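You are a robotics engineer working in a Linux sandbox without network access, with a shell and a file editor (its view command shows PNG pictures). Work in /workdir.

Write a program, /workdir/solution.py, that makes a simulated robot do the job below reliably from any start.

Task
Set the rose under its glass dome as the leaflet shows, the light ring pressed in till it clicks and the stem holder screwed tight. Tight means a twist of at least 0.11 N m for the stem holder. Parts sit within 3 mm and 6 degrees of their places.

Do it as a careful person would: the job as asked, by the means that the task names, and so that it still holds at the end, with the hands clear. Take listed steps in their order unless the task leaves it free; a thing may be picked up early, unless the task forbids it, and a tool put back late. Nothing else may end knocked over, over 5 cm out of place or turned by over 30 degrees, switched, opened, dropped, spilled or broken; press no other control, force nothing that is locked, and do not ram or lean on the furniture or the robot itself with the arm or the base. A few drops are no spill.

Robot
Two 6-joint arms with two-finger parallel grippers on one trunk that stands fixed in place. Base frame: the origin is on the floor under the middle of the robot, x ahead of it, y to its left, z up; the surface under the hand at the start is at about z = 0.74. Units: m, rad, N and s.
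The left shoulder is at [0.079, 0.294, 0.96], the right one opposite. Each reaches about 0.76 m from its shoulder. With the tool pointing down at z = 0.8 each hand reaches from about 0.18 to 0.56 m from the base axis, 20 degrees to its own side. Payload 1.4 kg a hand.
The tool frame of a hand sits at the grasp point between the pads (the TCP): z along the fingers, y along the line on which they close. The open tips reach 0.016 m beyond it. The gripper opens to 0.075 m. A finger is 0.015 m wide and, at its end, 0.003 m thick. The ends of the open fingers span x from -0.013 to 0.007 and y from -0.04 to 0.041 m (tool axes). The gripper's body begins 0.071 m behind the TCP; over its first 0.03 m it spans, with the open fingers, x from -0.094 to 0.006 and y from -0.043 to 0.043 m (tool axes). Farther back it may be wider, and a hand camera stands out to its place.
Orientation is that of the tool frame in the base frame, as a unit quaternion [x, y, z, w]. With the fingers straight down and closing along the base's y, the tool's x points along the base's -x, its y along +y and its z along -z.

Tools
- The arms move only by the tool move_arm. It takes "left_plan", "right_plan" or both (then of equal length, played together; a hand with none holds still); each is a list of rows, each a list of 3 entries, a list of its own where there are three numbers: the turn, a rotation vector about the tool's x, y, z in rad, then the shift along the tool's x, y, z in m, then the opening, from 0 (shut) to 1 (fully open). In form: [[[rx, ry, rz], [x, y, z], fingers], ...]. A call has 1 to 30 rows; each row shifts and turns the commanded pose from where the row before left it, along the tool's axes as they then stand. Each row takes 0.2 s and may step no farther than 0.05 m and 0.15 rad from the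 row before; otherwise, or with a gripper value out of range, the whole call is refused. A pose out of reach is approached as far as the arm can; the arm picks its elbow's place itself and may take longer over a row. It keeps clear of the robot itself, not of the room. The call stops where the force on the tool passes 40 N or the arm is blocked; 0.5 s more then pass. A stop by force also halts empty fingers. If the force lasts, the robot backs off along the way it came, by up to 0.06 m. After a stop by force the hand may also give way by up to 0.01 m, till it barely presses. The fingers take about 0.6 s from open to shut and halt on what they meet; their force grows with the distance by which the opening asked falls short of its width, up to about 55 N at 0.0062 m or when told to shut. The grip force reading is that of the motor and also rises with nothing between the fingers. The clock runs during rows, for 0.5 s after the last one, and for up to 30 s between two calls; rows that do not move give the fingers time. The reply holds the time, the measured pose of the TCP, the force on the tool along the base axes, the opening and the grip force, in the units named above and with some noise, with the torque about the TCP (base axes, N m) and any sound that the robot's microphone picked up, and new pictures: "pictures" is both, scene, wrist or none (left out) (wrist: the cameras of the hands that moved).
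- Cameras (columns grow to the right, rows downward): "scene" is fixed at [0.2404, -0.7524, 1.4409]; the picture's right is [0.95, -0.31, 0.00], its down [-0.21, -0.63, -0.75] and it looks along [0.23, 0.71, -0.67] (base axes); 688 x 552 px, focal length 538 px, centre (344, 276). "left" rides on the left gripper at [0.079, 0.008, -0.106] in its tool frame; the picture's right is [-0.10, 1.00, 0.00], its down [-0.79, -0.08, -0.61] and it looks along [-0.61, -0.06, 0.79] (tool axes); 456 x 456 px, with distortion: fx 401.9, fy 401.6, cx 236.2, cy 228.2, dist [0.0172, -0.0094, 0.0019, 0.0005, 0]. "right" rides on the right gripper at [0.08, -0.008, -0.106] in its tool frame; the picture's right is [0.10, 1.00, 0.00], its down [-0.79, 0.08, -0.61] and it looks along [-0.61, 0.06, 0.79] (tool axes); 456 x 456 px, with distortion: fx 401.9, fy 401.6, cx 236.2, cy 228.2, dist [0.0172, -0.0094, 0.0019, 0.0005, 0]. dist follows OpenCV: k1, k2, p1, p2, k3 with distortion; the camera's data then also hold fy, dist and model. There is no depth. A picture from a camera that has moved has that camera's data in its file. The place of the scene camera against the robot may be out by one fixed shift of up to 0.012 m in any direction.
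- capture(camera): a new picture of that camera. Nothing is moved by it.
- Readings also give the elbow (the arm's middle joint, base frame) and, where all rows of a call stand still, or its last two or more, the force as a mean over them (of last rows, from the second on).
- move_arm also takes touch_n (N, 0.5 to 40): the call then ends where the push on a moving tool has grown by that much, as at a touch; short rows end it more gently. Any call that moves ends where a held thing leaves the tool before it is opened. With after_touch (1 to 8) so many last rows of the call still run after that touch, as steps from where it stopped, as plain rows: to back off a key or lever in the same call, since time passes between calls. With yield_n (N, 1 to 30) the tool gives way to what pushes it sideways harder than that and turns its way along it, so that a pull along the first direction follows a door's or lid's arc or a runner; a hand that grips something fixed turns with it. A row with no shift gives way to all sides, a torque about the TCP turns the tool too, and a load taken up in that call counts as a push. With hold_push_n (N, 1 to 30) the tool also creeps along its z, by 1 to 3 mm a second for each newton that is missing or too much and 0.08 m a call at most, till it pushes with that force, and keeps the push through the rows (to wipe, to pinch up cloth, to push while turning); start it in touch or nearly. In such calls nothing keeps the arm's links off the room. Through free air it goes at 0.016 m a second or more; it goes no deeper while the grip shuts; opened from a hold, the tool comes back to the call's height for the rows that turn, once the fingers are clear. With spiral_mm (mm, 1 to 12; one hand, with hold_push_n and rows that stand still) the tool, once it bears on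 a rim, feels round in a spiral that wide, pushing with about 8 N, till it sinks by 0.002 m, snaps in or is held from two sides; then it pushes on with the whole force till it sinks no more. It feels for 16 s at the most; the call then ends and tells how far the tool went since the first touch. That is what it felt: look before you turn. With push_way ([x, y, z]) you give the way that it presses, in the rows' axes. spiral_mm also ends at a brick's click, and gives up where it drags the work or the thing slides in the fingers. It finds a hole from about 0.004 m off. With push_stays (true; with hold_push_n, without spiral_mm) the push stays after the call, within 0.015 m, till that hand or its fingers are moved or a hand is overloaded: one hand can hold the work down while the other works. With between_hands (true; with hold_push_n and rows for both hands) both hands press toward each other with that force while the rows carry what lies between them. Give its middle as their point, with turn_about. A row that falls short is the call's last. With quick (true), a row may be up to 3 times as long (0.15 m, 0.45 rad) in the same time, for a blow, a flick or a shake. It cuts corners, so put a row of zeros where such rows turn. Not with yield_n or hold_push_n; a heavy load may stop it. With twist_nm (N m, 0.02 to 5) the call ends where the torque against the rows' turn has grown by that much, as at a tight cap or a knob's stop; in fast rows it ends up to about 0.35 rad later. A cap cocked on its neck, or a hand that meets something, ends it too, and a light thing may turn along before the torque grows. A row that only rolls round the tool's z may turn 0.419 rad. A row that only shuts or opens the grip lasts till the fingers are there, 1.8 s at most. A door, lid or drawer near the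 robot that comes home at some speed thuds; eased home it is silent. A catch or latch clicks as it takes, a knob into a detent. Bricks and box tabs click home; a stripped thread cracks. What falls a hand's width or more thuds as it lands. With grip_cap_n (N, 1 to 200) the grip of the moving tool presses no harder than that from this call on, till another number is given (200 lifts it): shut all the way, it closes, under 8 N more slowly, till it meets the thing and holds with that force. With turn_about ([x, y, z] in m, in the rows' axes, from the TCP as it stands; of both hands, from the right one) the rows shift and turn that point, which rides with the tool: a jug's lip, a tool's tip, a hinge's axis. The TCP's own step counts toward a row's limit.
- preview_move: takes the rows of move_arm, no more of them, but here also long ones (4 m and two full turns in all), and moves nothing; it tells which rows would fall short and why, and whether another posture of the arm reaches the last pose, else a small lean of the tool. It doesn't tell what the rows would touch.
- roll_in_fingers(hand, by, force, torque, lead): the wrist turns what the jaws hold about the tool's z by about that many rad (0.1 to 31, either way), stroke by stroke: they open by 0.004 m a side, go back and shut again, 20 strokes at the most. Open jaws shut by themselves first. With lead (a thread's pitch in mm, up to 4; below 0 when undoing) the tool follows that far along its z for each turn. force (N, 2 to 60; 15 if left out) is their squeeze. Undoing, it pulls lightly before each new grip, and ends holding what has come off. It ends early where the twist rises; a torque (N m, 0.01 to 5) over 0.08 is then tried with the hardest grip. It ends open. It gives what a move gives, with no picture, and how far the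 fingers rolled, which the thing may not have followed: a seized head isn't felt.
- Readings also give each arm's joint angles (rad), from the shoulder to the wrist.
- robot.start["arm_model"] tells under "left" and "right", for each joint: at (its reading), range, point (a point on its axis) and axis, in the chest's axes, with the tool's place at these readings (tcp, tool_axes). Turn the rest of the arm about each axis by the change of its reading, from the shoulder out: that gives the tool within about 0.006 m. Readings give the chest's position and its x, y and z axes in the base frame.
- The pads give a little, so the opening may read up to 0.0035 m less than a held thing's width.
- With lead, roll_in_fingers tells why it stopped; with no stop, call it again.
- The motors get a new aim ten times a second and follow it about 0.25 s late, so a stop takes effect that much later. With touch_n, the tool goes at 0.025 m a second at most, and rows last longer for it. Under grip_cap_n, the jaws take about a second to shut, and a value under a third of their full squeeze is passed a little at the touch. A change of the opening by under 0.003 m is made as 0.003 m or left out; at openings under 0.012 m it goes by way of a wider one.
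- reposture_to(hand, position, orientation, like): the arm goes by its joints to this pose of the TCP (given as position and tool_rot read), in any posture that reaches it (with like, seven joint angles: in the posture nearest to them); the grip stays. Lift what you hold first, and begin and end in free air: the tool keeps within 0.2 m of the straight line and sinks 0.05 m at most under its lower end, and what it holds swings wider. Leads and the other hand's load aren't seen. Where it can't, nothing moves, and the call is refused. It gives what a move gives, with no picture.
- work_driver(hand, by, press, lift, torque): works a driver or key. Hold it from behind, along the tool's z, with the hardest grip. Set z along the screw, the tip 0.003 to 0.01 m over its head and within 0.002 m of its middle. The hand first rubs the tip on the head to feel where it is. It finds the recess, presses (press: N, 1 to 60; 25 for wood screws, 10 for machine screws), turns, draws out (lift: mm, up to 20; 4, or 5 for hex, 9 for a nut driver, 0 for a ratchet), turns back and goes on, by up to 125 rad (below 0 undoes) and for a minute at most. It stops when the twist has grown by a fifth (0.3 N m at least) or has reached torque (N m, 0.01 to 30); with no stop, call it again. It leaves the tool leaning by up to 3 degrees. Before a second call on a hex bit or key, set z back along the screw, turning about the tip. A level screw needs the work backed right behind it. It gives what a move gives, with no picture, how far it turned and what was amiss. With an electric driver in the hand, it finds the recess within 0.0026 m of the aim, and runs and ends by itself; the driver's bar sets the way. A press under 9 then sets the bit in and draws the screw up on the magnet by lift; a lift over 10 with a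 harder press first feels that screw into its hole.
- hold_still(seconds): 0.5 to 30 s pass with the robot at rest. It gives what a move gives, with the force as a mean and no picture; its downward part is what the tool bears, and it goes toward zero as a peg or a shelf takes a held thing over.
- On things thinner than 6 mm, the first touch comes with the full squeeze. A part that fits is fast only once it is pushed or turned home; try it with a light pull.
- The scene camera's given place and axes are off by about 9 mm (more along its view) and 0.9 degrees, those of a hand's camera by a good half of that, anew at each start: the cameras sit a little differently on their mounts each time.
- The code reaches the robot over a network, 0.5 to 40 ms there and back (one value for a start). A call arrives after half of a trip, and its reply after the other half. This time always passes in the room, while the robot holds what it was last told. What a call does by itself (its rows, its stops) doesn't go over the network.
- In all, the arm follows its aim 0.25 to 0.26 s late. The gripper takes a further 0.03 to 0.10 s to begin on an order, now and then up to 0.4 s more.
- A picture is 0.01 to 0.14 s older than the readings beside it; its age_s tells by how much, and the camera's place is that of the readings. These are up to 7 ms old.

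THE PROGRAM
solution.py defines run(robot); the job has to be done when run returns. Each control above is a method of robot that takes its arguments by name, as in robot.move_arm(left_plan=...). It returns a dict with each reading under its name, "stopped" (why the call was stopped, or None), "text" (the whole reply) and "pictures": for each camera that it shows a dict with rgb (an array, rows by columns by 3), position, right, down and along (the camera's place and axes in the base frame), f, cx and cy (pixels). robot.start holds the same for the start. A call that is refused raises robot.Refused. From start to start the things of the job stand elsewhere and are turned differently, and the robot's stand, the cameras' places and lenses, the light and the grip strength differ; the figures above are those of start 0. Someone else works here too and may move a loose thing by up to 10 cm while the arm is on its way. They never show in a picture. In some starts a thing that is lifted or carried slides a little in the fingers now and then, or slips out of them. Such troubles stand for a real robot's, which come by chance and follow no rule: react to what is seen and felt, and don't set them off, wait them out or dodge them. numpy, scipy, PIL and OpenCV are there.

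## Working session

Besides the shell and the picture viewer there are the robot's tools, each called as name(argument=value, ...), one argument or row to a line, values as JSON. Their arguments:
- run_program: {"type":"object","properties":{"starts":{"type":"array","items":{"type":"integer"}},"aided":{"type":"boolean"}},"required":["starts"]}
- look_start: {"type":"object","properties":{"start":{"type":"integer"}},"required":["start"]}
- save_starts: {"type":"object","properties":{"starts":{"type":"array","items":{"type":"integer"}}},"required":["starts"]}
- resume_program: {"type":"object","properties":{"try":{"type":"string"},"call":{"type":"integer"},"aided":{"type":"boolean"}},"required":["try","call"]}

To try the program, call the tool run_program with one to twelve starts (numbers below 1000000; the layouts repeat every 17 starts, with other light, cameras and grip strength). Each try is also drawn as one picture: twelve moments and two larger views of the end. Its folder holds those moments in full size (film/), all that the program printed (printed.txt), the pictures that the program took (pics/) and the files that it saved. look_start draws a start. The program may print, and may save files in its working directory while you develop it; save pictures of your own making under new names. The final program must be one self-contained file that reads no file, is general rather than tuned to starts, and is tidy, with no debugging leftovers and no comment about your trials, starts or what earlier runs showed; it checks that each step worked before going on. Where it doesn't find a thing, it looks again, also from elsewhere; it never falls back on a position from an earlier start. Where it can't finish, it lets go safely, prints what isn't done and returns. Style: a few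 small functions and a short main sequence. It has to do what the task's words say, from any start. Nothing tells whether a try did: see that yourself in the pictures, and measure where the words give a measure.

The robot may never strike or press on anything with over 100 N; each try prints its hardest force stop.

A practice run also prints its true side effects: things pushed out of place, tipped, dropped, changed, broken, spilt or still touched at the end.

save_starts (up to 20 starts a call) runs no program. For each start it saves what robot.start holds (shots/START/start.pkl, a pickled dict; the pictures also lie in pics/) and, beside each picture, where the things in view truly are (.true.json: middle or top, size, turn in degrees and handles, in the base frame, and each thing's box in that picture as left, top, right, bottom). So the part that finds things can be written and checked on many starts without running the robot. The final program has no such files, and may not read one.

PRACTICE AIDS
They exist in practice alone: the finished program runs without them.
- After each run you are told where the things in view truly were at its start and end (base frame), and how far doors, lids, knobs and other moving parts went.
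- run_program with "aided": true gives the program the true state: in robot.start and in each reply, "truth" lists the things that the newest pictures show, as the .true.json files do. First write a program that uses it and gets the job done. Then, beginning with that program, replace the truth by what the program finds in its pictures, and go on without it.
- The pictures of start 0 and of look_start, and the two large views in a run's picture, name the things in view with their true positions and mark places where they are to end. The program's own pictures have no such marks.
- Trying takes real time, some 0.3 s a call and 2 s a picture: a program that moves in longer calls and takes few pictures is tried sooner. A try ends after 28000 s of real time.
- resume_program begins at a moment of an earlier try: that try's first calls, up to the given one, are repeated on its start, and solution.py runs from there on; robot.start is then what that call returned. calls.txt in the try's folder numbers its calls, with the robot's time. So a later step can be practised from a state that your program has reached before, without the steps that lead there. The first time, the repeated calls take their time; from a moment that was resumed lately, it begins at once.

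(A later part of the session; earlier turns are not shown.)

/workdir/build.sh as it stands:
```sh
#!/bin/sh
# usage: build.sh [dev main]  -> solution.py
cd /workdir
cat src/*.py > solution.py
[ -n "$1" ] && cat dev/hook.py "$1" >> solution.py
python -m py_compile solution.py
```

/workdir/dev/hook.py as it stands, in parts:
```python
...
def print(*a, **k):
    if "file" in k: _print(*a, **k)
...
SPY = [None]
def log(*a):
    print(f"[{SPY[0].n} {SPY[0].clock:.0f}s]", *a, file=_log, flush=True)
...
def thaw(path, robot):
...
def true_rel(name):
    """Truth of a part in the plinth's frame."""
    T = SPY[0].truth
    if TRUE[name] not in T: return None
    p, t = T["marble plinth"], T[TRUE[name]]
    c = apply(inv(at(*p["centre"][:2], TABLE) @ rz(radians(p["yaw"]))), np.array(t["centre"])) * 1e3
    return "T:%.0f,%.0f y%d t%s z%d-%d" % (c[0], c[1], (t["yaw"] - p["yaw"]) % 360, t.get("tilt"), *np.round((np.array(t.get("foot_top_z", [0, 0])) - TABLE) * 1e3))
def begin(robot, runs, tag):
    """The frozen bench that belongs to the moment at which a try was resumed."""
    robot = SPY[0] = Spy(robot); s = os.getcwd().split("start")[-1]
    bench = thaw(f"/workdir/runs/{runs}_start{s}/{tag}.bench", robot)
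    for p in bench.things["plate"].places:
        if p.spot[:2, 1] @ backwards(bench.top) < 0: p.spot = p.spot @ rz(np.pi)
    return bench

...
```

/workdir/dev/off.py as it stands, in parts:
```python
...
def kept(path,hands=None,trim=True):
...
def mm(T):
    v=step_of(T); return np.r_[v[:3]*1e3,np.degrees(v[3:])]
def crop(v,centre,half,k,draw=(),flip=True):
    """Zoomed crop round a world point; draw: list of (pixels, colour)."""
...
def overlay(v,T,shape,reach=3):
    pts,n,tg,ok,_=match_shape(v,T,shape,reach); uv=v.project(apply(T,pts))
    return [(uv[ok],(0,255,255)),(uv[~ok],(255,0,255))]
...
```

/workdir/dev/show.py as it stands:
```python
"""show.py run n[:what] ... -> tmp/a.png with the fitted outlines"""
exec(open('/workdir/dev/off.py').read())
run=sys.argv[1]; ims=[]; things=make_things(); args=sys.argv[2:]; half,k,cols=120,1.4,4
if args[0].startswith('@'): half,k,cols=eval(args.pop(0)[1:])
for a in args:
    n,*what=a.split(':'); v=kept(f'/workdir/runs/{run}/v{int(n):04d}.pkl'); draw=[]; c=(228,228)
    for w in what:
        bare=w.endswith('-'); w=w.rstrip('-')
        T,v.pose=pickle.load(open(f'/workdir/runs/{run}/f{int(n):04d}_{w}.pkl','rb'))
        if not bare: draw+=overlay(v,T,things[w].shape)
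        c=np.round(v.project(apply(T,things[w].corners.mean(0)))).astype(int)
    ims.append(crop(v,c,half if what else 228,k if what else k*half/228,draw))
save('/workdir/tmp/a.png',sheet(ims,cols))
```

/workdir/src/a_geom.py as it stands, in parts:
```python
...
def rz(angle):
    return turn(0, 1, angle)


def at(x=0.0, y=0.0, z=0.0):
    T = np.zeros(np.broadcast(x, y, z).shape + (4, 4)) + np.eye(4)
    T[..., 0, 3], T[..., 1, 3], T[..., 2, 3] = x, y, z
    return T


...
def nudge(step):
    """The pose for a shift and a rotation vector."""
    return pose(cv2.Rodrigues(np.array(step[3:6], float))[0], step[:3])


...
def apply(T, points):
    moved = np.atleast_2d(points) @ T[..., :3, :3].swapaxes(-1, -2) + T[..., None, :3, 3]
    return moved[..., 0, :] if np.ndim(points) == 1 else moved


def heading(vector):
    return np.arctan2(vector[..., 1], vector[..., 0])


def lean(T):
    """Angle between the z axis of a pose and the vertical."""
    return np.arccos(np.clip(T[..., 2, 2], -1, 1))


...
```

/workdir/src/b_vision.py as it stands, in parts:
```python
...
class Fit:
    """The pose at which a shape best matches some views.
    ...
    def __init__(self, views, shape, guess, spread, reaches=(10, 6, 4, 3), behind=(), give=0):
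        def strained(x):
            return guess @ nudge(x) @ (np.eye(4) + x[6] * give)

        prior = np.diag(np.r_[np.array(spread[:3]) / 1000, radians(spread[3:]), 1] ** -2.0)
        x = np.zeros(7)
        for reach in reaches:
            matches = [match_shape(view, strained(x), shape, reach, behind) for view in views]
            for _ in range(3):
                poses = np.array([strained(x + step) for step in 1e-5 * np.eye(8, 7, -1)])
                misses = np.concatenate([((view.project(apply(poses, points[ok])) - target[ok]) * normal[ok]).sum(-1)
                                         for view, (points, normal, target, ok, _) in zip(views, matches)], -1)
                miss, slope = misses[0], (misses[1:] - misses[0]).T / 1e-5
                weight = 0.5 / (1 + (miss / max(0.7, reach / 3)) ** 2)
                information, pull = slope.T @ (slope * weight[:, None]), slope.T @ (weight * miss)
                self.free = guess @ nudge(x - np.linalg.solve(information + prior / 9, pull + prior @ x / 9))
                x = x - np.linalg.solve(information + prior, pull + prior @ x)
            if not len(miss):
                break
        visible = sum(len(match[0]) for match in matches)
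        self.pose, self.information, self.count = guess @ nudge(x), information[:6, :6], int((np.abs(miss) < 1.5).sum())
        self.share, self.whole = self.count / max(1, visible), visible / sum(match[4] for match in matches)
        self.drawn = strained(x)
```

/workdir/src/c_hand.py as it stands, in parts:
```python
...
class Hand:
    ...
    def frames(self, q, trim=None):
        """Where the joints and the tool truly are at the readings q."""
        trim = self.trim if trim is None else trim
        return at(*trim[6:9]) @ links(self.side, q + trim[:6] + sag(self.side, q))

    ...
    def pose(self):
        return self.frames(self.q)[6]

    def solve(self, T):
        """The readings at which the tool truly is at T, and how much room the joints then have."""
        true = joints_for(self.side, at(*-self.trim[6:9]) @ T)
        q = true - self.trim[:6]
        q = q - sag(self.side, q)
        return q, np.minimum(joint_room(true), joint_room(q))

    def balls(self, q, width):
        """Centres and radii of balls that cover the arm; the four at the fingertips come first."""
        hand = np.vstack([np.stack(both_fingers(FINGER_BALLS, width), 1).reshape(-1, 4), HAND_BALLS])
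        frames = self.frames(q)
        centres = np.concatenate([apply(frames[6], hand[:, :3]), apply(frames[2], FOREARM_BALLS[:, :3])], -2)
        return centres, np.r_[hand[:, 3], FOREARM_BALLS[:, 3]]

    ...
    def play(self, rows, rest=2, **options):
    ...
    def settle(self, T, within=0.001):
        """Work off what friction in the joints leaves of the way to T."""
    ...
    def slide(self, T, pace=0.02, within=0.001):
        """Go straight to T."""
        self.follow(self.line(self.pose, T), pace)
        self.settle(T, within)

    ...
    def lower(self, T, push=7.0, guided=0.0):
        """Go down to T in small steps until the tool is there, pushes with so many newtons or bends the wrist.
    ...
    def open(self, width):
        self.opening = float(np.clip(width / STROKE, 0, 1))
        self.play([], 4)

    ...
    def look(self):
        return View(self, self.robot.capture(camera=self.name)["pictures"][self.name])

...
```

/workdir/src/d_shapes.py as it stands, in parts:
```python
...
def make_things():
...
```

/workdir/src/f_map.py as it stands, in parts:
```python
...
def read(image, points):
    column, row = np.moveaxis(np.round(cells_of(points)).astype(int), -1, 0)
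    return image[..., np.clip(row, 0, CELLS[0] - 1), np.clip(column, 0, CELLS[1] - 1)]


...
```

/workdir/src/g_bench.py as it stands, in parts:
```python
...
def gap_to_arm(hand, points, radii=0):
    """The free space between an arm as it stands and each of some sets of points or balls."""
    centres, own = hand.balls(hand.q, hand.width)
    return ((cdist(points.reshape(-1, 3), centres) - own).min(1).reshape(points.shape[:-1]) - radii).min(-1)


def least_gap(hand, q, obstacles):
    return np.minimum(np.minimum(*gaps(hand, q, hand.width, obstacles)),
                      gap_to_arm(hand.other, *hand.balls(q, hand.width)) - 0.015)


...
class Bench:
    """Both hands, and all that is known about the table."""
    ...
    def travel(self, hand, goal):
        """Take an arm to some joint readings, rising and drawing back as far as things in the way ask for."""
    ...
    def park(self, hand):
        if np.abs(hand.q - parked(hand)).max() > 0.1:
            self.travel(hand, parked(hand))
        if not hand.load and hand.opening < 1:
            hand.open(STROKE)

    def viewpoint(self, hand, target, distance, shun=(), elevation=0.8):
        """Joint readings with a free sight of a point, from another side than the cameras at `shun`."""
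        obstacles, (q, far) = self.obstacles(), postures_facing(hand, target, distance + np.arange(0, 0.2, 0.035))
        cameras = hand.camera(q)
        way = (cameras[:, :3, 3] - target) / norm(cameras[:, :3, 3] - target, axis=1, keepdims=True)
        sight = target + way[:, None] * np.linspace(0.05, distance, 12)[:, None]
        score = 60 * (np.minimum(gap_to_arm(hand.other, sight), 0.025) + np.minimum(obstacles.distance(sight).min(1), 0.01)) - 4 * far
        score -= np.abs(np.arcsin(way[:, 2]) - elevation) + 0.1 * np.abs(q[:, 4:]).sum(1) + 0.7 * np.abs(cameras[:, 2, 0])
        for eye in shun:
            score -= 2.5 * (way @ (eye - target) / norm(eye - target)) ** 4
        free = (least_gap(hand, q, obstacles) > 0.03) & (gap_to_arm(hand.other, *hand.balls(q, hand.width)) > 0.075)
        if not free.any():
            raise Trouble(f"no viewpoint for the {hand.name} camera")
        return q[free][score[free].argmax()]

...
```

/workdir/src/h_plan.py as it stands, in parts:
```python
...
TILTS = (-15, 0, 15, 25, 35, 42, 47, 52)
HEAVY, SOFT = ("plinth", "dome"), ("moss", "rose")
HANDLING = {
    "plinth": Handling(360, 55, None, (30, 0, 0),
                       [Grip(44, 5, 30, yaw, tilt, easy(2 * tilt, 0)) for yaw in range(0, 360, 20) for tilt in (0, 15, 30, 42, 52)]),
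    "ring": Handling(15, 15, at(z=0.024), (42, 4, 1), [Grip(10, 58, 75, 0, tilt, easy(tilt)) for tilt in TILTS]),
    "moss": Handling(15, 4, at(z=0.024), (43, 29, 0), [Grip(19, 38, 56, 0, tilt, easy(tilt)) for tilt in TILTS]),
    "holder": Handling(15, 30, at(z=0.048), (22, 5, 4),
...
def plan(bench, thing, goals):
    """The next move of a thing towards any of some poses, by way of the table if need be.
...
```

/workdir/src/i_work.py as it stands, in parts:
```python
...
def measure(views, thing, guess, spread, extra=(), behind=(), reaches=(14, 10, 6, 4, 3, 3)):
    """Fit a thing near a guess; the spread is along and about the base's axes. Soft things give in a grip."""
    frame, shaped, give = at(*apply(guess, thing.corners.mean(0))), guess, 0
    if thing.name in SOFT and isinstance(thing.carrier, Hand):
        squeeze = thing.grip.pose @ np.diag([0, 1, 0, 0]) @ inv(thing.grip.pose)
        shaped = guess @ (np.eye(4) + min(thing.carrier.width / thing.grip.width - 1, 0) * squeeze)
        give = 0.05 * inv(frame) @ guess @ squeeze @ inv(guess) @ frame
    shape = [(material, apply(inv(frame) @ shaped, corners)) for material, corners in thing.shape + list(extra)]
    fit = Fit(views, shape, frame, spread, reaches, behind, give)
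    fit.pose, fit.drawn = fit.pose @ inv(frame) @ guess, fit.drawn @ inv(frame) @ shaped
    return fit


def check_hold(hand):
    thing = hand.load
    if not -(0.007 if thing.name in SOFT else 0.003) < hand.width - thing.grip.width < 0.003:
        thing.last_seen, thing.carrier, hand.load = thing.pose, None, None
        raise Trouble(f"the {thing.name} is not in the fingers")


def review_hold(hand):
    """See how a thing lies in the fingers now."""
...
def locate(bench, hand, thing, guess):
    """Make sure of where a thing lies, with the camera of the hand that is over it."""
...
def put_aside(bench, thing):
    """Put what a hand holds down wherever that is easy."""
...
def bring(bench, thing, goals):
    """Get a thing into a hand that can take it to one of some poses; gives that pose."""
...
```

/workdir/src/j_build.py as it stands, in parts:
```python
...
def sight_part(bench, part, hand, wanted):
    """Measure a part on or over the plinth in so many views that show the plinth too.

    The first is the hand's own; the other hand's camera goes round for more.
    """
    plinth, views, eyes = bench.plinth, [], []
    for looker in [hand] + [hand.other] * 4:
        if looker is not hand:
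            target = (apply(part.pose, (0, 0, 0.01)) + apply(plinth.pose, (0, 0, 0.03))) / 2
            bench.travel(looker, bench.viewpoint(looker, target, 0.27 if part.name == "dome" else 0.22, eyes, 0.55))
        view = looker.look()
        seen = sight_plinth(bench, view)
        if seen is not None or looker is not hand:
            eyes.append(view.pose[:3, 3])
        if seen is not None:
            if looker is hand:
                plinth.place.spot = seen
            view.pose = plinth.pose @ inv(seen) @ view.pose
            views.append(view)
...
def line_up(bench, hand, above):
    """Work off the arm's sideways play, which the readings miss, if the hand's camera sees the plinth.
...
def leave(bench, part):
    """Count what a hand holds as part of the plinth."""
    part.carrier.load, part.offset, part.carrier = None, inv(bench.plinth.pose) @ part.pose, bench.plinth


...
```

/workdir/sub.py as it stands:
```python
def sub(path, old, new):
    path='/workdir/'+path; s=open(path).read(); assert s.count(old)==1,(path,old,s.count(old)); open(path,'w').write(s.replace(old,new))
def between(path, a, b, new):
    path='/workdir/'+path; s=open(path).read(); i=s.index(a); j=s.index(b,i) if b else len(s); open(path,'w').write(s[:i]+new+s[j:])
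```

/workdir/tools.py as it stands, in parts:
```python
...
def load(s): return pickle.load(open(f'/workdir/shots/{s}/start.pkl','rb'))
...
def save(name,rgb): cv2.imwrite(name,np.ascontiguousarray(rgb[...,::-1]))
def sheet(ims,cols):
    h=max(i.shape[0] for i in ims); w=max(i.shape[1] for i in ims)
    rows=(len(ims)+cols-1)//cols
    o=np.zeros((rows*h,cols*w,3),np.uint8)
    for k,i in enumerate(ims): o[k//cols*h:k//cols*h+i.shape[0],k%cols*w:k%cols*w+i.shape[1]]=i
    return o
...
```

```bash
cd /workdir && ./r 038_start1 0 9999 200; ls runs/038_start1 | head -40; ./r 037_start1 0 9999 200
```

```text
656  plan sprig left 28 43.0 0.39 -0.07 True
665  v665 l sprig: 2.8 -2.9 -1.1 -0.3 0.4 -1.7 n=152 s=0.76 w=1.00
680  grip sprig w 2.0 F 10.8 off 1.8 0 -0.5 -0.1 -0.1 -0.1
682  plan sprig left 28 43.0 0.39 -0.07 True
686  v686 l sprig in hand: 2.5 1.4 -0.3 -1.2 -0.1 -0.9 n=48 s=0.28 w=0.91
688  TRIAL 0 0 43.0 0.002 T:3-1 y178 t1 z102-117
694  v694 l plinth: 2.5 1.2 -3.1 -0.6 0.6 0 n=257 s=0.75 w=0.38
696  !! move_arm None {} right hand out of reach approached as far as the arm can: row 11 row 11: the arm would meet the other arm; short by 0.01 m and 0.07 rad
696  ^^^^^^^^^^^^^^^^^^^^^^^^^^^^^^^^^^^^^^
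calls.txt
f0665_sprig.pkl
f0686_sprig.pkl
f0694_plinth.pkl
film
film.png
log.txt
pics
printed.txt
solution.py
trace.txt
v0665.pkl
v0686.pkl
v0694.pkl
656  plan sprig right 0 32.0 0.39 -0.07 True
662  v662 r sprig: 5.1 -4.2 0.2 -0.1 0.2 -1 n=183 s=0.93 w=0.99
678  grip sprig w 4.7 F 7.9 off 1.8 0 0.1 0.2 1.1 -0.7
680  plan sprig right 0 32.0 0.39 -0.07 True
684  v684 r sprig in hand: 3.4 5.1 7.6 -0 -0 -4.3 n=23 s=0.18 w=0.71
686  TRIAL 0 0 32.0 0.0043 T:-1-1 y178 t11 z99-129
692  v692 r plinth: -1.1 -0.5 -3.3 -0.1 0.6 -0.3 n=179 s=0.88 w=0.26
694  v694 l plinth: 2.2 2.2 -2.3 -0.3 0.1 1.2 n=252 s=0.63 w=0.85
694  v692 r sprig part: 2.6 -2 2.3 -0 0 10.7 n=48 s=0.19 w=0.89
694  v694 l sprig part: 2.6 -2 2.3 -0 0 10.7 n=48 s=0.19 w=0.89
694  Traceback most recent call last:
```

```bash
cd /workdir && python dev/show.py 038_start1 @110,2.5,3 665:sprig 686:sprig- 686:sprig && cp tmp/a.png tmp/b.png && python dev/show.py 037_start1 @110,2.5,3 684:sprig- 692:sprig- 694:sprig- && python -c "
from PIL import Image
a=Image.open('tmp/a.png');b=Image.open('tmp/b.png')
c=Image.new('RGB',(a.width,a.height+b.height));c.paste(b,(0,0));c.paste(a,(0,b.height));c.save('tmp/c.png')"
```

```text
(no output)
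```

View /workdir/tmp/c.png

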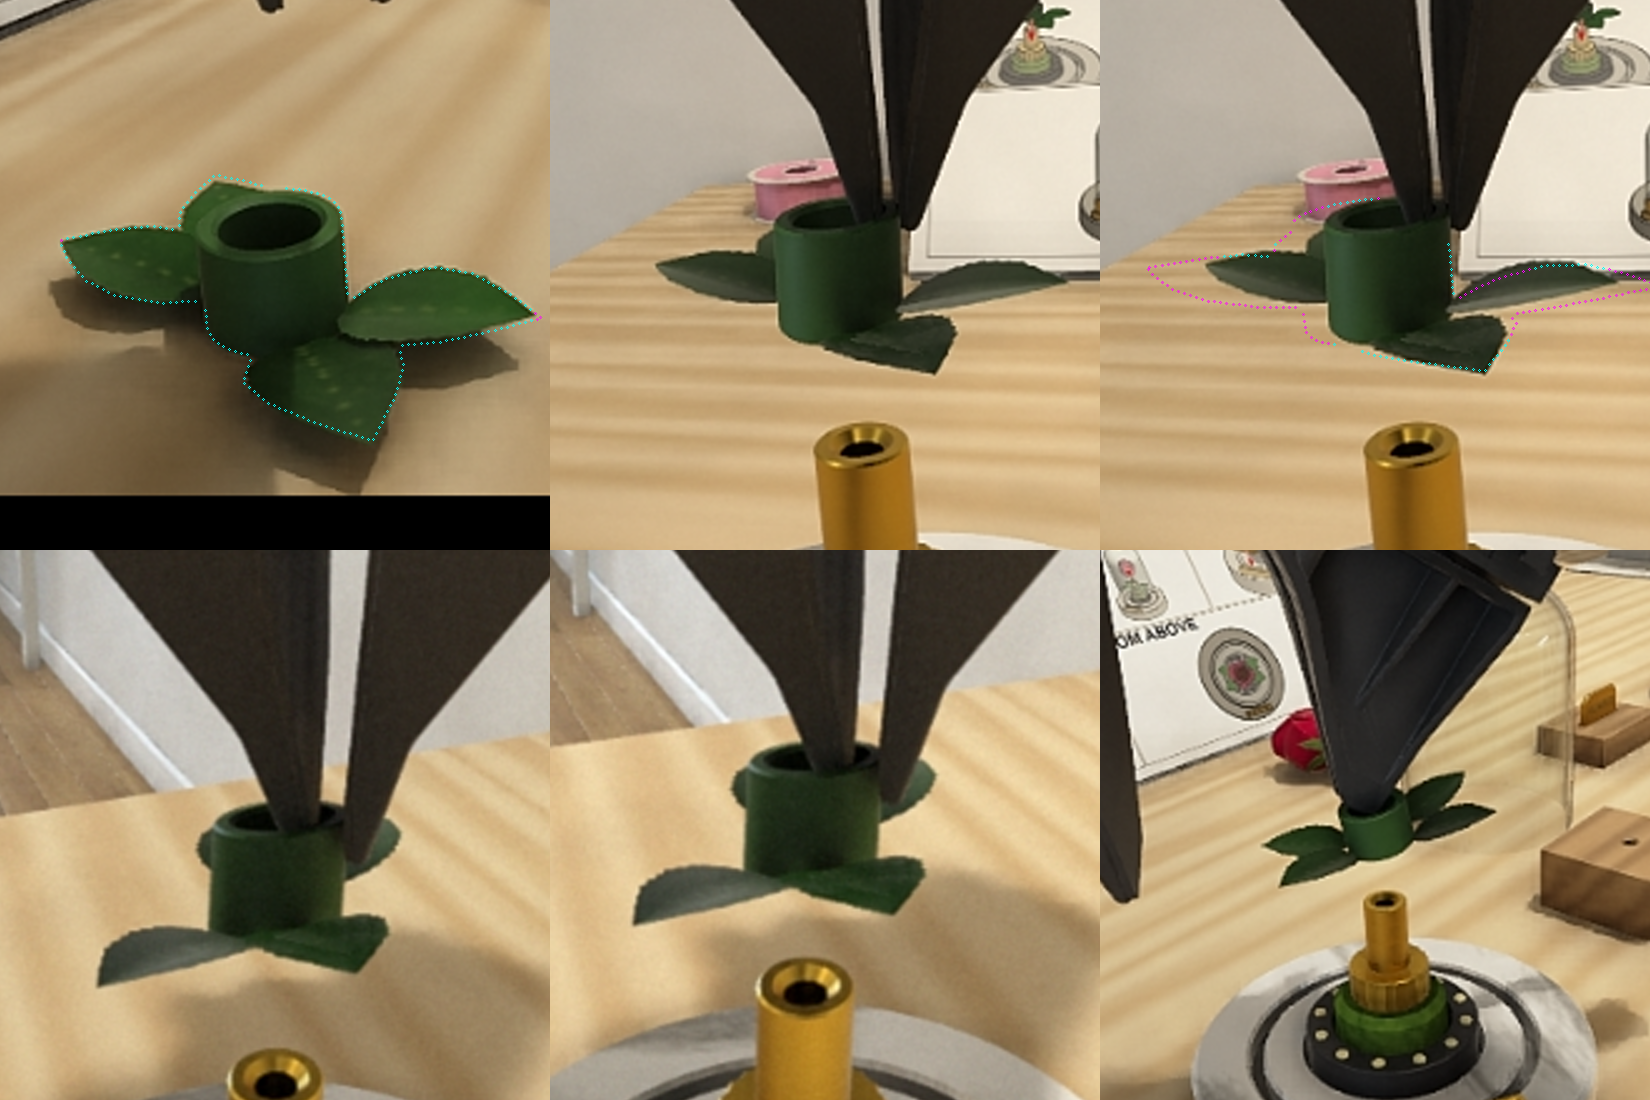

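```bash
cd /workdir && cat > tmp/u1.py <<'E'
exec(open('/workdir/dev/off.py').read())
things=make_things(); th=things['sprig']; ims=[]
for run,n in (('038_start1',686),('038_start1',694),('037_start1',684),('037_start1',692)):
    v=kept(f'/workdir/runs/{run}/v{n:04d}.pkl')
    tool=v.hand.frames(v.q)[6]
    T0,_=pickle.load(open(f'/workdir/runs/{run}/f{686 if run[2]=="8" else 684:04d}_sprig.pkl','rb'))
    v0=kept(f'/workdir/runs/{run}/v{686 if run[2]=="8" else 684:04d}.pkl')
    T0=tool@inv(v0.hand.frames(v0.q)[6])@T0
    best=[]
    for s in (1,.95,.9,.85,.8,.75):
      y=(inv(T0)@tool)[:3,1]; S=np.eye(3)+(s-1)*np.outer(y,y)
      shape=[(m,c@S) for m,c in th.shape]
      for dx in (-.003,0,.003):
       for tl in (-.15,0,.15):
        G=at(*dx*tool[:3,1])@T0@nudge(np.r_[0,0,0,y*tl])
        f=Fit([v],shape,G,(4,4,4,8,8,8),(20,14,10,6,4,3,3))
        best.append((f.count*f.share,s,f,shape))
    for s in (1,.95,.9,.85,.8,.75):
        b=max((x for x in best if x[1]==s),key=lambda x:x[0]); print(run,n,s,b[2].count,round(b[2].share,2),mm(inv(tool)@b[2].pose)[:3],np.degrees(lean(b[2].pose)).round(1))
    b=max(best,key=lambda x:x[0])
    ims.append(crop(v,b[2].pose[:3,3],110,2,overlay(v,b[2].pose,b[3])))
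save('/workdir/tmp/a.png',sheet(ims,4))
E
python tmp/u1.py
```

```text
038_start1 686 1 66 0.42 [ 7.64  7.85 35.82] 2.5
038_start1 686 0.95 71 0.47 [ 8.01  7.3  35.13] 2.9
038_start1 686 0.9 77 0.51 [ 9.83  7.05 32.01] 2.6
038_start1 686 0.85 78 0.52 [12.46  7.04 27.43] 2.1
038_start1 686 0.8 81 0.55 [13.61  6.68 25.36] 2.4
038_start1 686 0.75 75 0.53 [16.1   6.62 20.87] 2.4
038_start1 694 1 67 0.43 [ 7.49  7.62 36.07] 3.1
038_start1 694 0.95 77 0.51 [ 8.24  7.08 34.75] 3.3
038_start1 694 0.9 79 0.52 [ 9.95  6.95 31.82] 3.1
038_start1 694 0.85 82 0.55 [12.1   6.82 28.12] 2.7
038_start1 694 0.8 76 0.52 [13.94  6.61 24.78] 2.7
038_start1 694 0.75 74 0.52 [16.11  6.51 20.86] 2.8
037_start1 684 1 57 0.47 [ 2.71  8.81 40.59] 10.0
037_start1 684 0.95 60 0.49 [ 4.9   8.16 37.06] 10.9
037_start1 684 0.9 60 0.5 [ 7.94  7.37 31.86] 12.0
037_start1 684 0.85 59 0.5 [10.61  6.58 27.11] 12.8
037_start1 684 0.8 52 0.47 [10.97  6.2  26.36] 12.8
037_start1 684 0.75 48 0.46 [13.54  5.49 22.02] 13.9
037_start1 692 1 58 0.48 [ 2.94  8.76 40.17] 9.2
037_start1 692 0.95 64 0.52 [ 5.45  8.03 36.12] 10.2
037_start1 692 0.9 65 0.53 [ 8.5   7.24 30.79] 11.3
037_start1 692 0.85 63 0.52 [11.18  6.44 26.17] 12.2
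037_start1 692 0.8 57 0.49 [12.14  5.96 24.42] 12.5
037_start1 692 0.75 53 0.46 [14.88  5.21 19.75] 13.6
```

```bash
cd /workdir && cat > dev/exp15.py <<'E'


def run(robot):
    bench = begin(robot, "029", "holder"); part = bench.things["sprig"]; handling = HANDLING["sprig"]
    try:
        hand, grip, source, landing, final = plan(bench, part, at(z=0.016) @ bench.plinth.pose[None] @ handling.seat)
        bench.park(hand.other); hand.open(grip.opening)
        hover = at(z=0.035) @ source @ grip.pose
        bench.travel(hand, hand.solve(hover)[0])
        for cap, w in [(2, 0), (3, 0), (5, 0), (8, 2.2), (1, 0), (4, 1.5)]:
            hand.settle(at(z=0.035) @ source @ grip.pose, 0.002)
            source = locate(bench, hand, part, source)
            hand.slide(at(z=0.02) @ source @ grip.pose)
            hand.lower(source @ grip.pose)
            hand.look(); n0 = SPY[0].n
            hand.opening = w / 75; hand.play([], 10, grip_cap_n=cap)
            w0 = hand.width
            hand.look(); n1 = SPY[0].n
            hand.slide(at(z=0.025) @ hand.pose, within=0.003); hand.look(); n2 = SPY[0].n
            hand.play([], 20); hand.look()
            log("TRIAL", cap, w, n0, n1, n2, SPY[0].n, "w %.1f %.1f" % (w0 * 1e3, hand.width * 1e3), hand.reply[hand.name + "_gripper_force"], true_rel("sprig"))
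            hand.lower(source @ grip.pose); hand.open(grip.opening)
            hand.slide(at(z=0.035) @ source @ grip.pose, within=0.003)
    except Exception: log(traceback.format_exc()[-400:])
E
./build.sh dev/exp15.py
```

```text
(no output)
```

resume_program(
  try="029_start1",
  call=656,
  aided=true,
)

```text
start 1: the program ran to its end; ended at 1184 s after 250 calls; force stops 0; side effects: dome leaves is still touched; picture: runs/039_start1/film.png
truly, at the start (base frame, m): marble plinth middle [0.369, -0.117, 0.767], turned 165.0 degrees; moss cushion middle [0.549, -0.124, 0.752], turned -170.0 degrees; leaf sprig middle [0.574, -0.048, 0.747], turned -25.0 degrees; rose head middle [0.622, -0.276, 0.761], turned 80.0 degrees; glass dome middle [0.509, -0.284, 0.822], turned -85.0 degrees; name plate middle [0.514, -0.418, 0.765], turned -91.0 degrees; light ring middle [0.351, 0.072, 0.746], turned 137.0 degrees; stem holder middle [0.447, 0.038, 0.751], turned -113.0 degrees; rose block middle [0.4, -0.245, 0.755], turned -90.0 degrees; plate block middle [0.514, -0.418, 0.75], turned -91.0 degrees; onion head middle [0.505, -0.55, 0.77], turned -90.0 degrees; copper boiler middle [0.39, -0.595, 0.786], turned -90.0 degrees
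truly, at the end (base frame, m): marble plinth middle [0.395, -0.068, 0.767], turned -121.0 degrees; leaf sprig middle [0.582, -0.057, 0.751], turned -15.0 degrees; rose head middle [0.622, -0.276, 0.761], turned 80.0 degrees; glass dome middle [0.509, -0.284, 0.822], turned -85.0 degrees; name plate middle [0.514, -0.418, 0.765], turned -91.0 degrees; rose block middle [0.4, -0.245, 0.755], turned -90.0 degrees; leaflet middle [0.814, -0.212, 0.873], turned -92.0 degrees; ribbon reel middle [0.88, 0.105, 0.754], turned -90.0 degrees; plate block middle [0.514, -0.418, 0.75], turned -91.0 degrees; copper boiler middle [0.39, -0.595, 0.786], turned -90.0 degrees; onion head middle [0.505, -0.55, 0.77], turned -90.0 degrees
```

```bash
cd /workdir && ./r 039_start1 0 9999 200; tail -5 runs/039_start1/log.txt
```

```text
665  v665 l sprig: 3 -2.7 -1.6 -0.3 0.5 -1.6 n=157 s=0.78 w=1.00
686  TRIAL 2 0 679 681 684 686 w 2.7 2.7 7.0 T:-107146 y96 t1 z20-37
705  v705 l sprig: -0.1 -2 2.7 -0.3 0.1 -0.5 n=169 s=0.83 w=1.00
738  TRIAL 3 0 731 733 736 738 w 3.1 3.1 2.2 T:-107143 y97 t1 z21-37
756  v756 l sprig: -0.9 -1.2 -0.2 -0.2 0.1 1 n=173 s=0.83 w=1.00
781  TRIAL 5 0 774 776 779 781 w 1.6 1.6 8.7 T:-106145 y101 t2 z22-39
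801  v801 l sprig: 1.7 -1.9 -0.3 -0.1 0 4.3 n=176 s=0.86 w=1.00
827  TRIAL 8 2.2 820 822 825 827 w 2.0 2.0 2.8 T:-106147 y106 t2 z19-36
846  v846 l sprig: 1.4 -1.1 0.1 -0.1 -0 4.6 n=178 s=0.86 w=1.00
867  TRIAL 1 0 860 862 865 867 w 0.0 0.0 0.0 T:-108150 y106 t0 z0-15
890  v890 l sprig: 2.3 -1.6 -0.7 -0.1 0 -0.1 n=174 s=0.84 w=1.00
906  "solution.py" line 1798 in run
                           ~~~~~~~~~^^^^^^^^^^^^^^^^^^^^^^^^
  File "solution.py", line 488, in play
    raise Trouble(self.reply["stopped"] or f"out of the {self.name} arm's reach")
<run_path>.Trouble: stopped in row 5 (left hand): the held thing left the tool; the commanded pose is now the measured one
```

```bash
cd /workdir && cat > tmp/u2.py <<'E'
exec(open('/workdir/dev/off.py').read())
run=sys.argv[1]; ims=[]
for n in sys.argv[3:]:
    v=kept(f'/workdir/runs/{run}/v{int(n):04d}.pkl'); tool=v.hand.frames(v.q)[6]
    im=crop(v,apply(tool,(0.009,0.005,0.019)),95,1.9); cv2.putText(im,n,(5,20),0,.6,(255,0,0),2); ims.append(im)
save('/workdir/tmp/a.png',sheet(ims,int(sys.argv[2])))
E
python tmp/u2.py 039_start1 4 679 681 684 686 731 733 736 738 774 776 779 781 820 822 825 827
```

```text
(no output)
```

View /workdir/tmp/a.png

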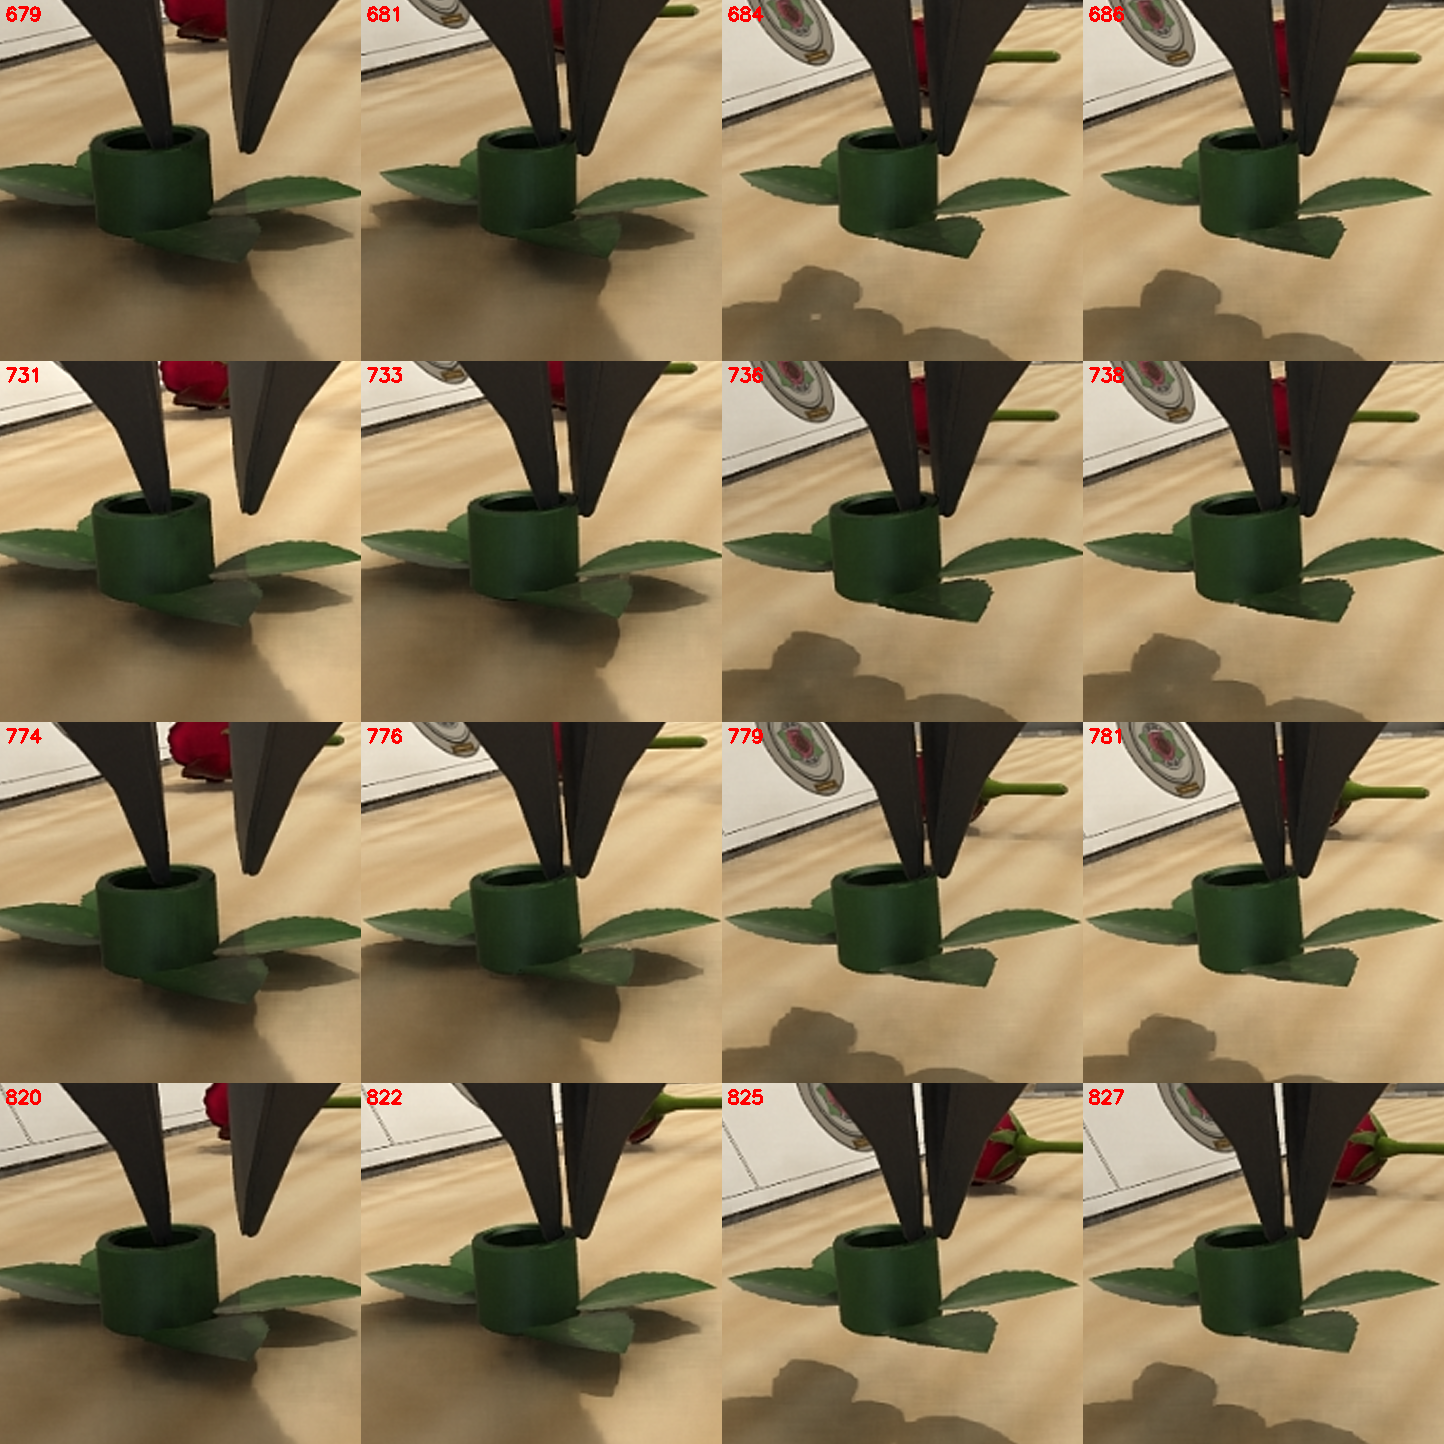

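```bash
cd /workdir; ls runs | tail -12; for r in 035_start1 036_start1; do echo == $r; ./r $r 0 9999 150 | grep -av " v[0-9]* \| line " | head -50; done; cat dev/exp12.py
```

```text
029_start2
029_start3
030_start1
031_start1
032_start1
033_start1
034_start1
035_start1
036_start1
037_start1
038_start1
039_start1
== 035_start1
656  plan sprig right 4 35.0 0.39 -0.07 True
674  grip sprig w 16.4 F 9.8 off -0.5 0 -1.9 0.2 -0.2 -0.4
675  plan sprig right 4 35.0 0.39 -0.07 True
681  TRIAL S 35.0 0.0164
692  miss -1.9 0.4 39.1 -0.3 0 -0 T:3-1 y178 t0 z98-113
703  touch w 16.4 rel 0.3 0.1 22.8 f -2.9 0 8
704  sweep w 16.4 rel 0.6 0.1 22.9 f -1.5 0.3 7.1
705  sweep w 16.4 rel 0.9 0.8 22.8 f -2.5 -0.2 6.7
706  sweep w 16.4 rel 0.9 0.9 22.8 f -1.8 0.3 6
707  sweep w 16.4 rel 1.1 1 22.9 f -1.3 -0.5 5.5
708  sweep w 16.4 rel 1.6 1.4 22.8 f -1.6 -2.2 5.8
709  sweep w 16.4 rel 1.8 1.7 22.8 f -1.2 -2.2 6.8
710  sweep w 16.4 rel 1.8 1.7 22.9 f -0.7 -1.1 5.7
711  sweep w 16.8 rel 1.8 1.9 23.1 f -1.2 -2.1 3.7
712  sweep w 16.8 rel 1.9 1.9 23.1 f 0.1 -3 3.5
713  sweep w 16.8 rel 1.8 2.6 22.9 f 0.5 -2.3 2.4
714  sweep w 16.4 rel 1.2 3.2 23.3 f 1.8 -3.2 1.4
715  sweep w 16.4 rel 0.6 3.1 23.4 f 2.4 -2.1 1.2
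716  sweep w 16.4 rel 0.3 2.6 23.2 f 0.5 -0.5 1.1
717  sweep w 16.4 rel -0.2 1.8 23.1 f 1.6 -0.4 1.7
718  sweep w 16.4 rel -0.5 1.1 23.2 f 0.5 0.2 0.6
719  sweep w 16.4 rel -1.1 1.2 23.1 f -0.9 -0.3 0.2
720  sweep w 16.4 rel -1.8 0.8 23 f -2 1.2 0.9
721  sweep w 16.4 rel -2.2 1.1 23.1 f -0.6 1.1 -0.6
722  sweep w 16.4 rel -2.5 0.7 23.1 f -1.4 2.3 1
723  sweep w 16.4 rel -1 0.1 23 f -1.6 1.1 2.3
724  sweep w 16.4 rel -0.4 -0.4 23 f -2.2 1.2 1.5
725  sweep w 16.4 rel -0.6 -0.6 22.7 f -1.9 1.9 4.2
726  sweep w 16.4 rel 0.2 -0.7 22.5 f -2.4 2.5 5.2
727  sweep w 16.4 rel 0.2 -0.8 22.6 f -2.3 0.4 4.4
728  sweep w 16.4 rel 0.4 -1.2 22.5 f -2.1 1.8 3.8
729  sweep w 16.8 rel 1.3 -1.5 22.4 f -3.3 2 4.6
730  sweep w 16.4 rel 1.4 -1.1 22.5 f -1.4 0.4 4.8
731  sweep w 16.4 rel 1.7 0.2 22.9 f -1.1 0.2 2.5
732  sweep w 16.4 rel 1.4 -0.2 22.8 f 0.4 -0.2 5.6
733  sweep w 16.4 rel 1.6 0 23.1 f 1 -1.2 2.4
734  sweep w 16.4 rel 1.6 0.7 23 f 0.6 -0.8 4.3
735  sweep w 16.4 rel 1.7 0.9 22.8 f -0.6 -0.7 5.1
736  sweep w 16.4 rel 1.9 0.8 23 f 1.8 -2.3 3.1
737  sweep w 16.4 rel 1.8 1.2 22.9 f 0.4 -1.6 3.5
738  sweep w 16.4 rel 1.9 1.3 22.9 f 0.3 -1.1 2.6
739  sweep w 16.4 rel 1.8 1.3 22.9 f 1.6 -2.3 2.8
740  sweep w 16.8 rel 1.7 2.3 23.2 f 1.6 -1.9 2.9
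741  sweep w 16.8 rel 1.7 2.8 23.3 f 1.7 -1.7 0.5
742  sweep w 16.4 rel 1.5 3 23.1 f 1.8 -2.2 0.7
743  sweep w 16.4 rel 0.3 2.7 23.4 f 2 -1.7 1.1
744  sweep w 16.4 rel -0.2 1.6 23.3 f 1.3 -0.8 1.3
745  sweep w 16.4 rel -0.2 1.6 23.3 f 1.5 -1 0.9
746  sweep w 16.4 rel -0.9 1.4 23.2 f 1.7 -1.5 0.4
747  sweep w 16.4 rel -1.1 1 23.2 f 0.7 0.3 0.8
== 036_start1
656  ~~~~~^^^^^^^^^^^^^^^^^^^^^^^^^^^^^^^^^^^^^^^^^^^^^^^^^^^^^^


def run(robot):
    bench = begin(robot, "026", "holder"); part = bench.things["sprig"]; handling = HANDLING["sprig"]; handling.force = 11
    try:
        goal = inv(bench.plinth.pose) @ bring(bench, part, bench.plinth.pose[None] @ handling.seat)
        hand = part.carrier
        above = lambda height: at(z=height) @ bench.plinth.pose @ goal @ inv(part.offset)
        bench.park(hand.other)
        bench.travel(hand, hand.solve(above(handling.lift))[0]); hand.slide(above(handling.lift), within=0.002)
        F = rz(heading(hand.pose[:3, 1]) - np.pi / 2)
        rel = lambda: (F.T @ (hand.pose - above(0)))[:3, 3] * 1e3
        for offs in ([(0, 0), (1, 0), (-1, 0), (0, 1), (0, -1)], [(0, 0), (2, 0), (-2, 0), (0, 2), (0, -2)], [(1, 1), (-1, 1), (1, -1), (-1, -1), (0, 0)]):
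            hand.play([]); sight_part(bench, part, hand, 2)
            log("miss", mm(inv(bench.plinth.pose @ goal) @ part.pose), true_rel(part.name), "off", mm(part.offset @ part.grip.pose), "w", hand.width)
            hand.settle(above(0.038), 0.002)
            for off in offs:
                D = at(*(F[:2, :2] @ off) / 1000)
                hand.lower(D @ above(0.0235)); first = rel(); f0 = hand.force[2]
                left = hand.lower(D @ above(0.017), 3.5, 0.004)
                log("peck", off, first, rel(), "IN" if left < 0.002 else "--", round(hand.force[2] - f0, 1))
                hand.slide(D @ above(0.03), within=0.002)
            hand.slide(above(0.038), within=0.002)
        for off in [(1.5, 0), (0, 1.5), (-1.5, -1.5)]:
            hand.play([]); sight_part(bench, part, hand, 2)
            log("miss", mm(inv(bench.plinth.pose @ goal) @ part.pose), true_rel(part.name), "off", mm(part.offset @ part.grip.pose), "w", hand.width)
            hand.settle(above(0.038), 0.002)
            hand.lower(at(*(F[:2, :2] @ off) / 1000) @ above(0.024))
            log("entry", off, rel(), hand.force)
            q0, aim0 = hand.q.copy(), hand.aim.copy()
            with suppress(Trouble): hand.play([], 3, hold_push_n=4, spiral_mm=4, push_way=(-hand.pose[2, :3]).tolist())
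            log("spiral", rel(), hand.force, [l for l in hand.reply["text"].split("\n") if not l.startswith(("left_", "right_", "chest", "clock"))])
            v = hand.look(); log("seen", v.n, true_rel(part.name))
            hand.slide(above(0.038), within=0.002)
    except Trouble as e: log("TROUBLE", e)
    except Exception: log(traceback.format_exc())
```

```bash
cd /workdir && grep -a "would meet" runs/0[23]*/log.txt | cut -c1-230; tail -3 runs/038_start1/calls.txt | cut -c1-400; cat > tmp/u3.py <<'E'
exec(open('/workdir/dev/off.py').read())
log=lambda *a:None
b=thaw('/workdir/runs/029_start1/holder.bench',None)
v=kept('/workdir/runs/038_start1/v0694.pkl')
L,R=b.hands; L.q,L.width=v.q,v.width; R.q,R.width=v.o['other']; R.aim=R.q
P=b.plinth.pose; target=(apply(P,(0,0,.105))+apply(P,(0,0,.03)))/2
q=b.viewpoint(R,target,.22,[v.pose[:3,3]],.55); print(R.q,q,L.q)
def follow(path,pace):
    for p in path:
        qs=np.linspace(R.aim,p,12); R.aim=p; print('to',p, (gap_to_arm(L,*R.balls(qs,.075))*1e3).round())
R.follow=follow; b.travel(R,q)
print(L.frames(L.q)[:,:3,3]); print(R.frames(q)[:,:3,3])
E
python tmp/u3.py
```

```text
runs/022_start9/log.txt:[781 1043s] !! move_arm None {} ['left hand out of reach, approached as far as the arm can: row 1 (row 1: the arm would meet the other arm; short by 0.003 m and 0.0 rad)']
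runs/029_start3/log.txt:[1344 1620s] !! move_arm None {} ["left hand out of reach, approached as far as the arm can: row 20 (row 20: the arm would meet the robot's body; short by 0.004 m and 0.035 rad)"]
runs/038_start1/log.txt:[696 1013s] !! move_arm None {} ['right hand out of reach, approached as far as the arm can: row 11 (row 11: the arm would meet the other arm; short by 0.01 m and 0.07 rad)']
694 1008.1 s capture
695 1010.3 s move_arm
696 1013.0 s move_arm
[-0.59 -0.31  0.41 -0.1  -0.01 -0.01] [ 0.12  0.5  -0.18 -0.23  0.48  1.74] [-1.04  0.81 -0.38 -0.68  0.72  1.22]
to [ 0.12 -0.3   0.4  -0.1   0.    0.  ] [212. 202. 192. 182. 173. 164. 155. 144. 131. 118. 105.  94.]
to [ 0.12  0.5  -0.18 -0.23  0.48  1.74] [94. 84. 76. 69. 64. 60. 58. 59. 61. 66. 70. 75.]
[[ 0.07  0.3   0.96]
 [ 0.08  0.28  0.96]
 [ 0.18  0.11  1.14]
 [ 0.3  -0.1   1.09]
 [ 0.31 -0.11  1.02]
 [ 0.31 -0.11  1.02]
 [ 0.39 -0.08  0.87]]
[[ 0.06 -0.31  0.96]
 [ 0.08 -0.31  0.96]
 [ 0.21 -0.3   1.19]
 [ 0.45 -0.27  1.17]
 [ 0.45 -0.27  1.1 ]
 [ 0.45 -0.27  1.1 ]
 [ 0.44 -0.22  0.93]]
```

```bash
cd /workdir && python - <<'E'
from sub import *
sub('src/g_bench.py',"*hand.balls(q, hand.width)) - 0.015)","*hand.balls(q, hand.width)) - 0.045)")
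sub('src/g_bench.py',"free = (least_gap(hand, q, obstacles) > 0.03) & (gap_to_arm(hand.other, *hand.balls(q, hand.width)) > 0.075)","free = (least_gap(hand, q, obstacles) > 0.03) & (gap_to_arm(hand.other, *hand.balls(q, hand.width)) > 0.085)")
sub('src/j_build.py',"""            bench.travel(looker, bench.viewpoint(looker, target, 0.27 if part.name == "dome" else 0.22, eyes, 0.55))
""","""            with suppress(Trouble):
                bench.travel(looker, bench.viewpoint(looker, target, 0.27 if part.name == "dome" else 0.22, eyes, 0.55))
""")
sub('src/h_plan.py','("moss", "rose")','("moss", "sprig", "rose")')
sub('src/i_work.py',"min(thing.carrier.width / thing.grip.width - 1, 0) * squeeze)","(min(thing.carrier.width / thing.grip.width - 1, 0) if thing.grip.width > 0.01 else -0.13) * squeeze)")
sub('src/i_work.py',"    if not -(0.007 if thing.name in SOFT else 0.003) < hand.width - thing.grip.width < 0.003:","    if not max(thing.grip.width - (0.007 if thing.name in SOFT else 0.003), 0.001) < hand.width < thing.grip.width + 0.003:")
sub('src/b_vision.py',"        self.drawn = strained(x)\n","        self.drawn, self.strain = strained(x), x[6]\n")
E
cat > dev/exp13.py <<'E'


def run(robot):
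    bench = begin(robot, "029", "holder"); part = bench.things["sprig"]; handling = HANDLING["sprig"]; handling.force = 4
    def find(thing):
        if not thing.known: raise RuntimeError("lost")
    Bench.find = lambda self, thing: find(thing)
    def state(tag):
        log(tag, "w %.1f" % (hand.width * 1e3), "rel", rel().round(1), "f", (F[:3, :3].T @ hand.force).round(1))
    try:
        for trial in range(3):
            goal = at(z=-0.016) @ inv(bench.plinth.pose) @ bring(bench, part, at(z=0.016) @ bench.plinth.pose[None] @ handling.seat)
            hand = part.carrier
            above = lambda height: at(z=height) @ bench.plinth.pose @ goal @ inv(part.offset)
            bench.park(hand.other)
            bench.travel(hand, hand.solve(above(0.04))[0]); review_hold(hand); hand.slide(above(0.04), within=0.002)
            F = rz(heading(hand.pose[:3, 1]) - np.pi / 2)
            rel = lambda: (F.T @ (hand.pose - above(0)))[:3, 3] * 1e3
            log("TRIAL", trial, np.degrees(np.pi - lean(part.grip.pose)).round(), hand.width, true_rel(part.name))
            hand.lower(above(0.036)); hand.play([]); sight_part(bench, part, hand, 2)
            fit = measure([hand.look()], part, part.pose, (.5, .5, .5, 1, 1, 1))
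            log("miss", mm(inv(bench.plinth.pose @ goal) @ part.pose), true_rel(part.name), "scale", 0.87 + 0.05 * fit.strain, fit.share, "drawn", (F.T @ (fit.drawn - fit.pose))[:3, 3] * 1e3)
            part.offset = inv(hand.pose) @ at(*(fit.drawn - fit.pose)[:3, 3]) @ part.pose
            hand.settle(above(0.036), 0.002)
            for off in [(0, 0), (0, 1), (0, -1), (1.5, 0), (-1.5, 0)]:
                D = at(*(F[:2, :2] @ off) / 1000)
                hand.lower(D @ above(0.026))
                line_up(bench, hand, inv(bench.plinth.pose) @ D @ above(0.026))
                left = hand.lower(D @ above(0.016), 3, 1); state(f"peck {off}")
                hand.look(); log("seen", true_rel(part.name))
                if left < 0.002: break
                hand.slide(D @ above(0.03), within=0.003); check_hold(hand)
            else:
                hand.slide(above(0.04), within=0.003); put_aside(bench, part); log("ASIDE", true_rel(part.name)); continue
            leave(bench, part); part.offset = goal
            hand.open(part.grip.opening); hand.slide(at(z=0.03) @ hand.pose, within=0.004)
            hand.look(); log("RESULT", true_rel(part.name))
            sight_part(bench, part, hand, 2)
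            bring(bench, part, at(z=0.016) @ bench.plinth.pose[None] @ handling.seat); put_aside(bench, part)
    except Exception: log(traceback.format_exc()[-400:].replace("\n", "|"))
E
./build.sh dev/exp13.py
```

```text
(no output)
```

resume_program(
  try="029_start1",
  call=656,
  aided=true,
)

```text
start 1: the program ran to its end; ended at 1013 s after 39 calls; force stops 0; side effects: none; picture: runs/040_start1/film.png
truly, at the start (base frame, m): marble plinth middle [0.369, -0.117, 0.767], turned 165.0 degrees; moss cushion middle [0.549, -0.124, 0.752], turned -170.0 degrees; leaf sprig middle [0.574, -0.048, 0.747], turned -25.0 degrees; rose head middle [0.622, -0.276, 0.761], turned 80.0 degrees; glass dome middle [0.509, -0.284, 0.822], turned -85.0 degrees; name plate middle [0.514, -0.418, 0.765], turned -91.0 degrees; light ring middle [0.351, 0.072, 0.746], turned 137.0 degrees; stem holder middle [0.447, 0.038, 0.751], turned -113.0 degrees; rose block middle [0.4, -0.245, 0.755], turned -90.0 degrees; plate block middle [0.514, -0.418, 0.75], turned -91.0 degrees; onion head middle [0.505, -0.55, 0.77], turned -90.0 degrees; copper boiler middle [0.39, -0.595, 0.786], turned -90.0 degrees
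truly, at the end (base frame, m): marble plinth middle [0.395, -0.068, 0.767], turned -121.0 degrees; moss cushion middle [0.395, -0.068, 0.776], turned -153.0 degrees; leaf sprig middle [0.373, 0.064, 0.747], turned 48.0 degrees; rose head middle [0.622, -0.276, 0.761], turned 80.0 degrees; glass dome middle [0.509, -0.284, 0.822], turned -85.0 degrees; name plate middle [0.514, -0.418, 0.765], turned -91.0 degrees; light ring middle [0.395, -0.068, 0.771], turned 120.0 degrees; stem holder middle [0.395, -0.068, 0.805], turned -25.0 degrees; rose block middle [0.4, -0.245, 0.755], turned -90.0 degrees; plate block middle [0.514, -0.418, 0.75], turned -91.0 degrees; copper boiler middle [0.39, -0.595, 0.786], turned -90.0 degrees; onion head middle [0.505, -0.55, 0.77], turned -90.0 degrees; leaflet middle [0.814, -0.212, 0.873], turned -92.0 degrees; petal column middle [0.5, -0.65, 0.768], turned -90.0 degrees
```

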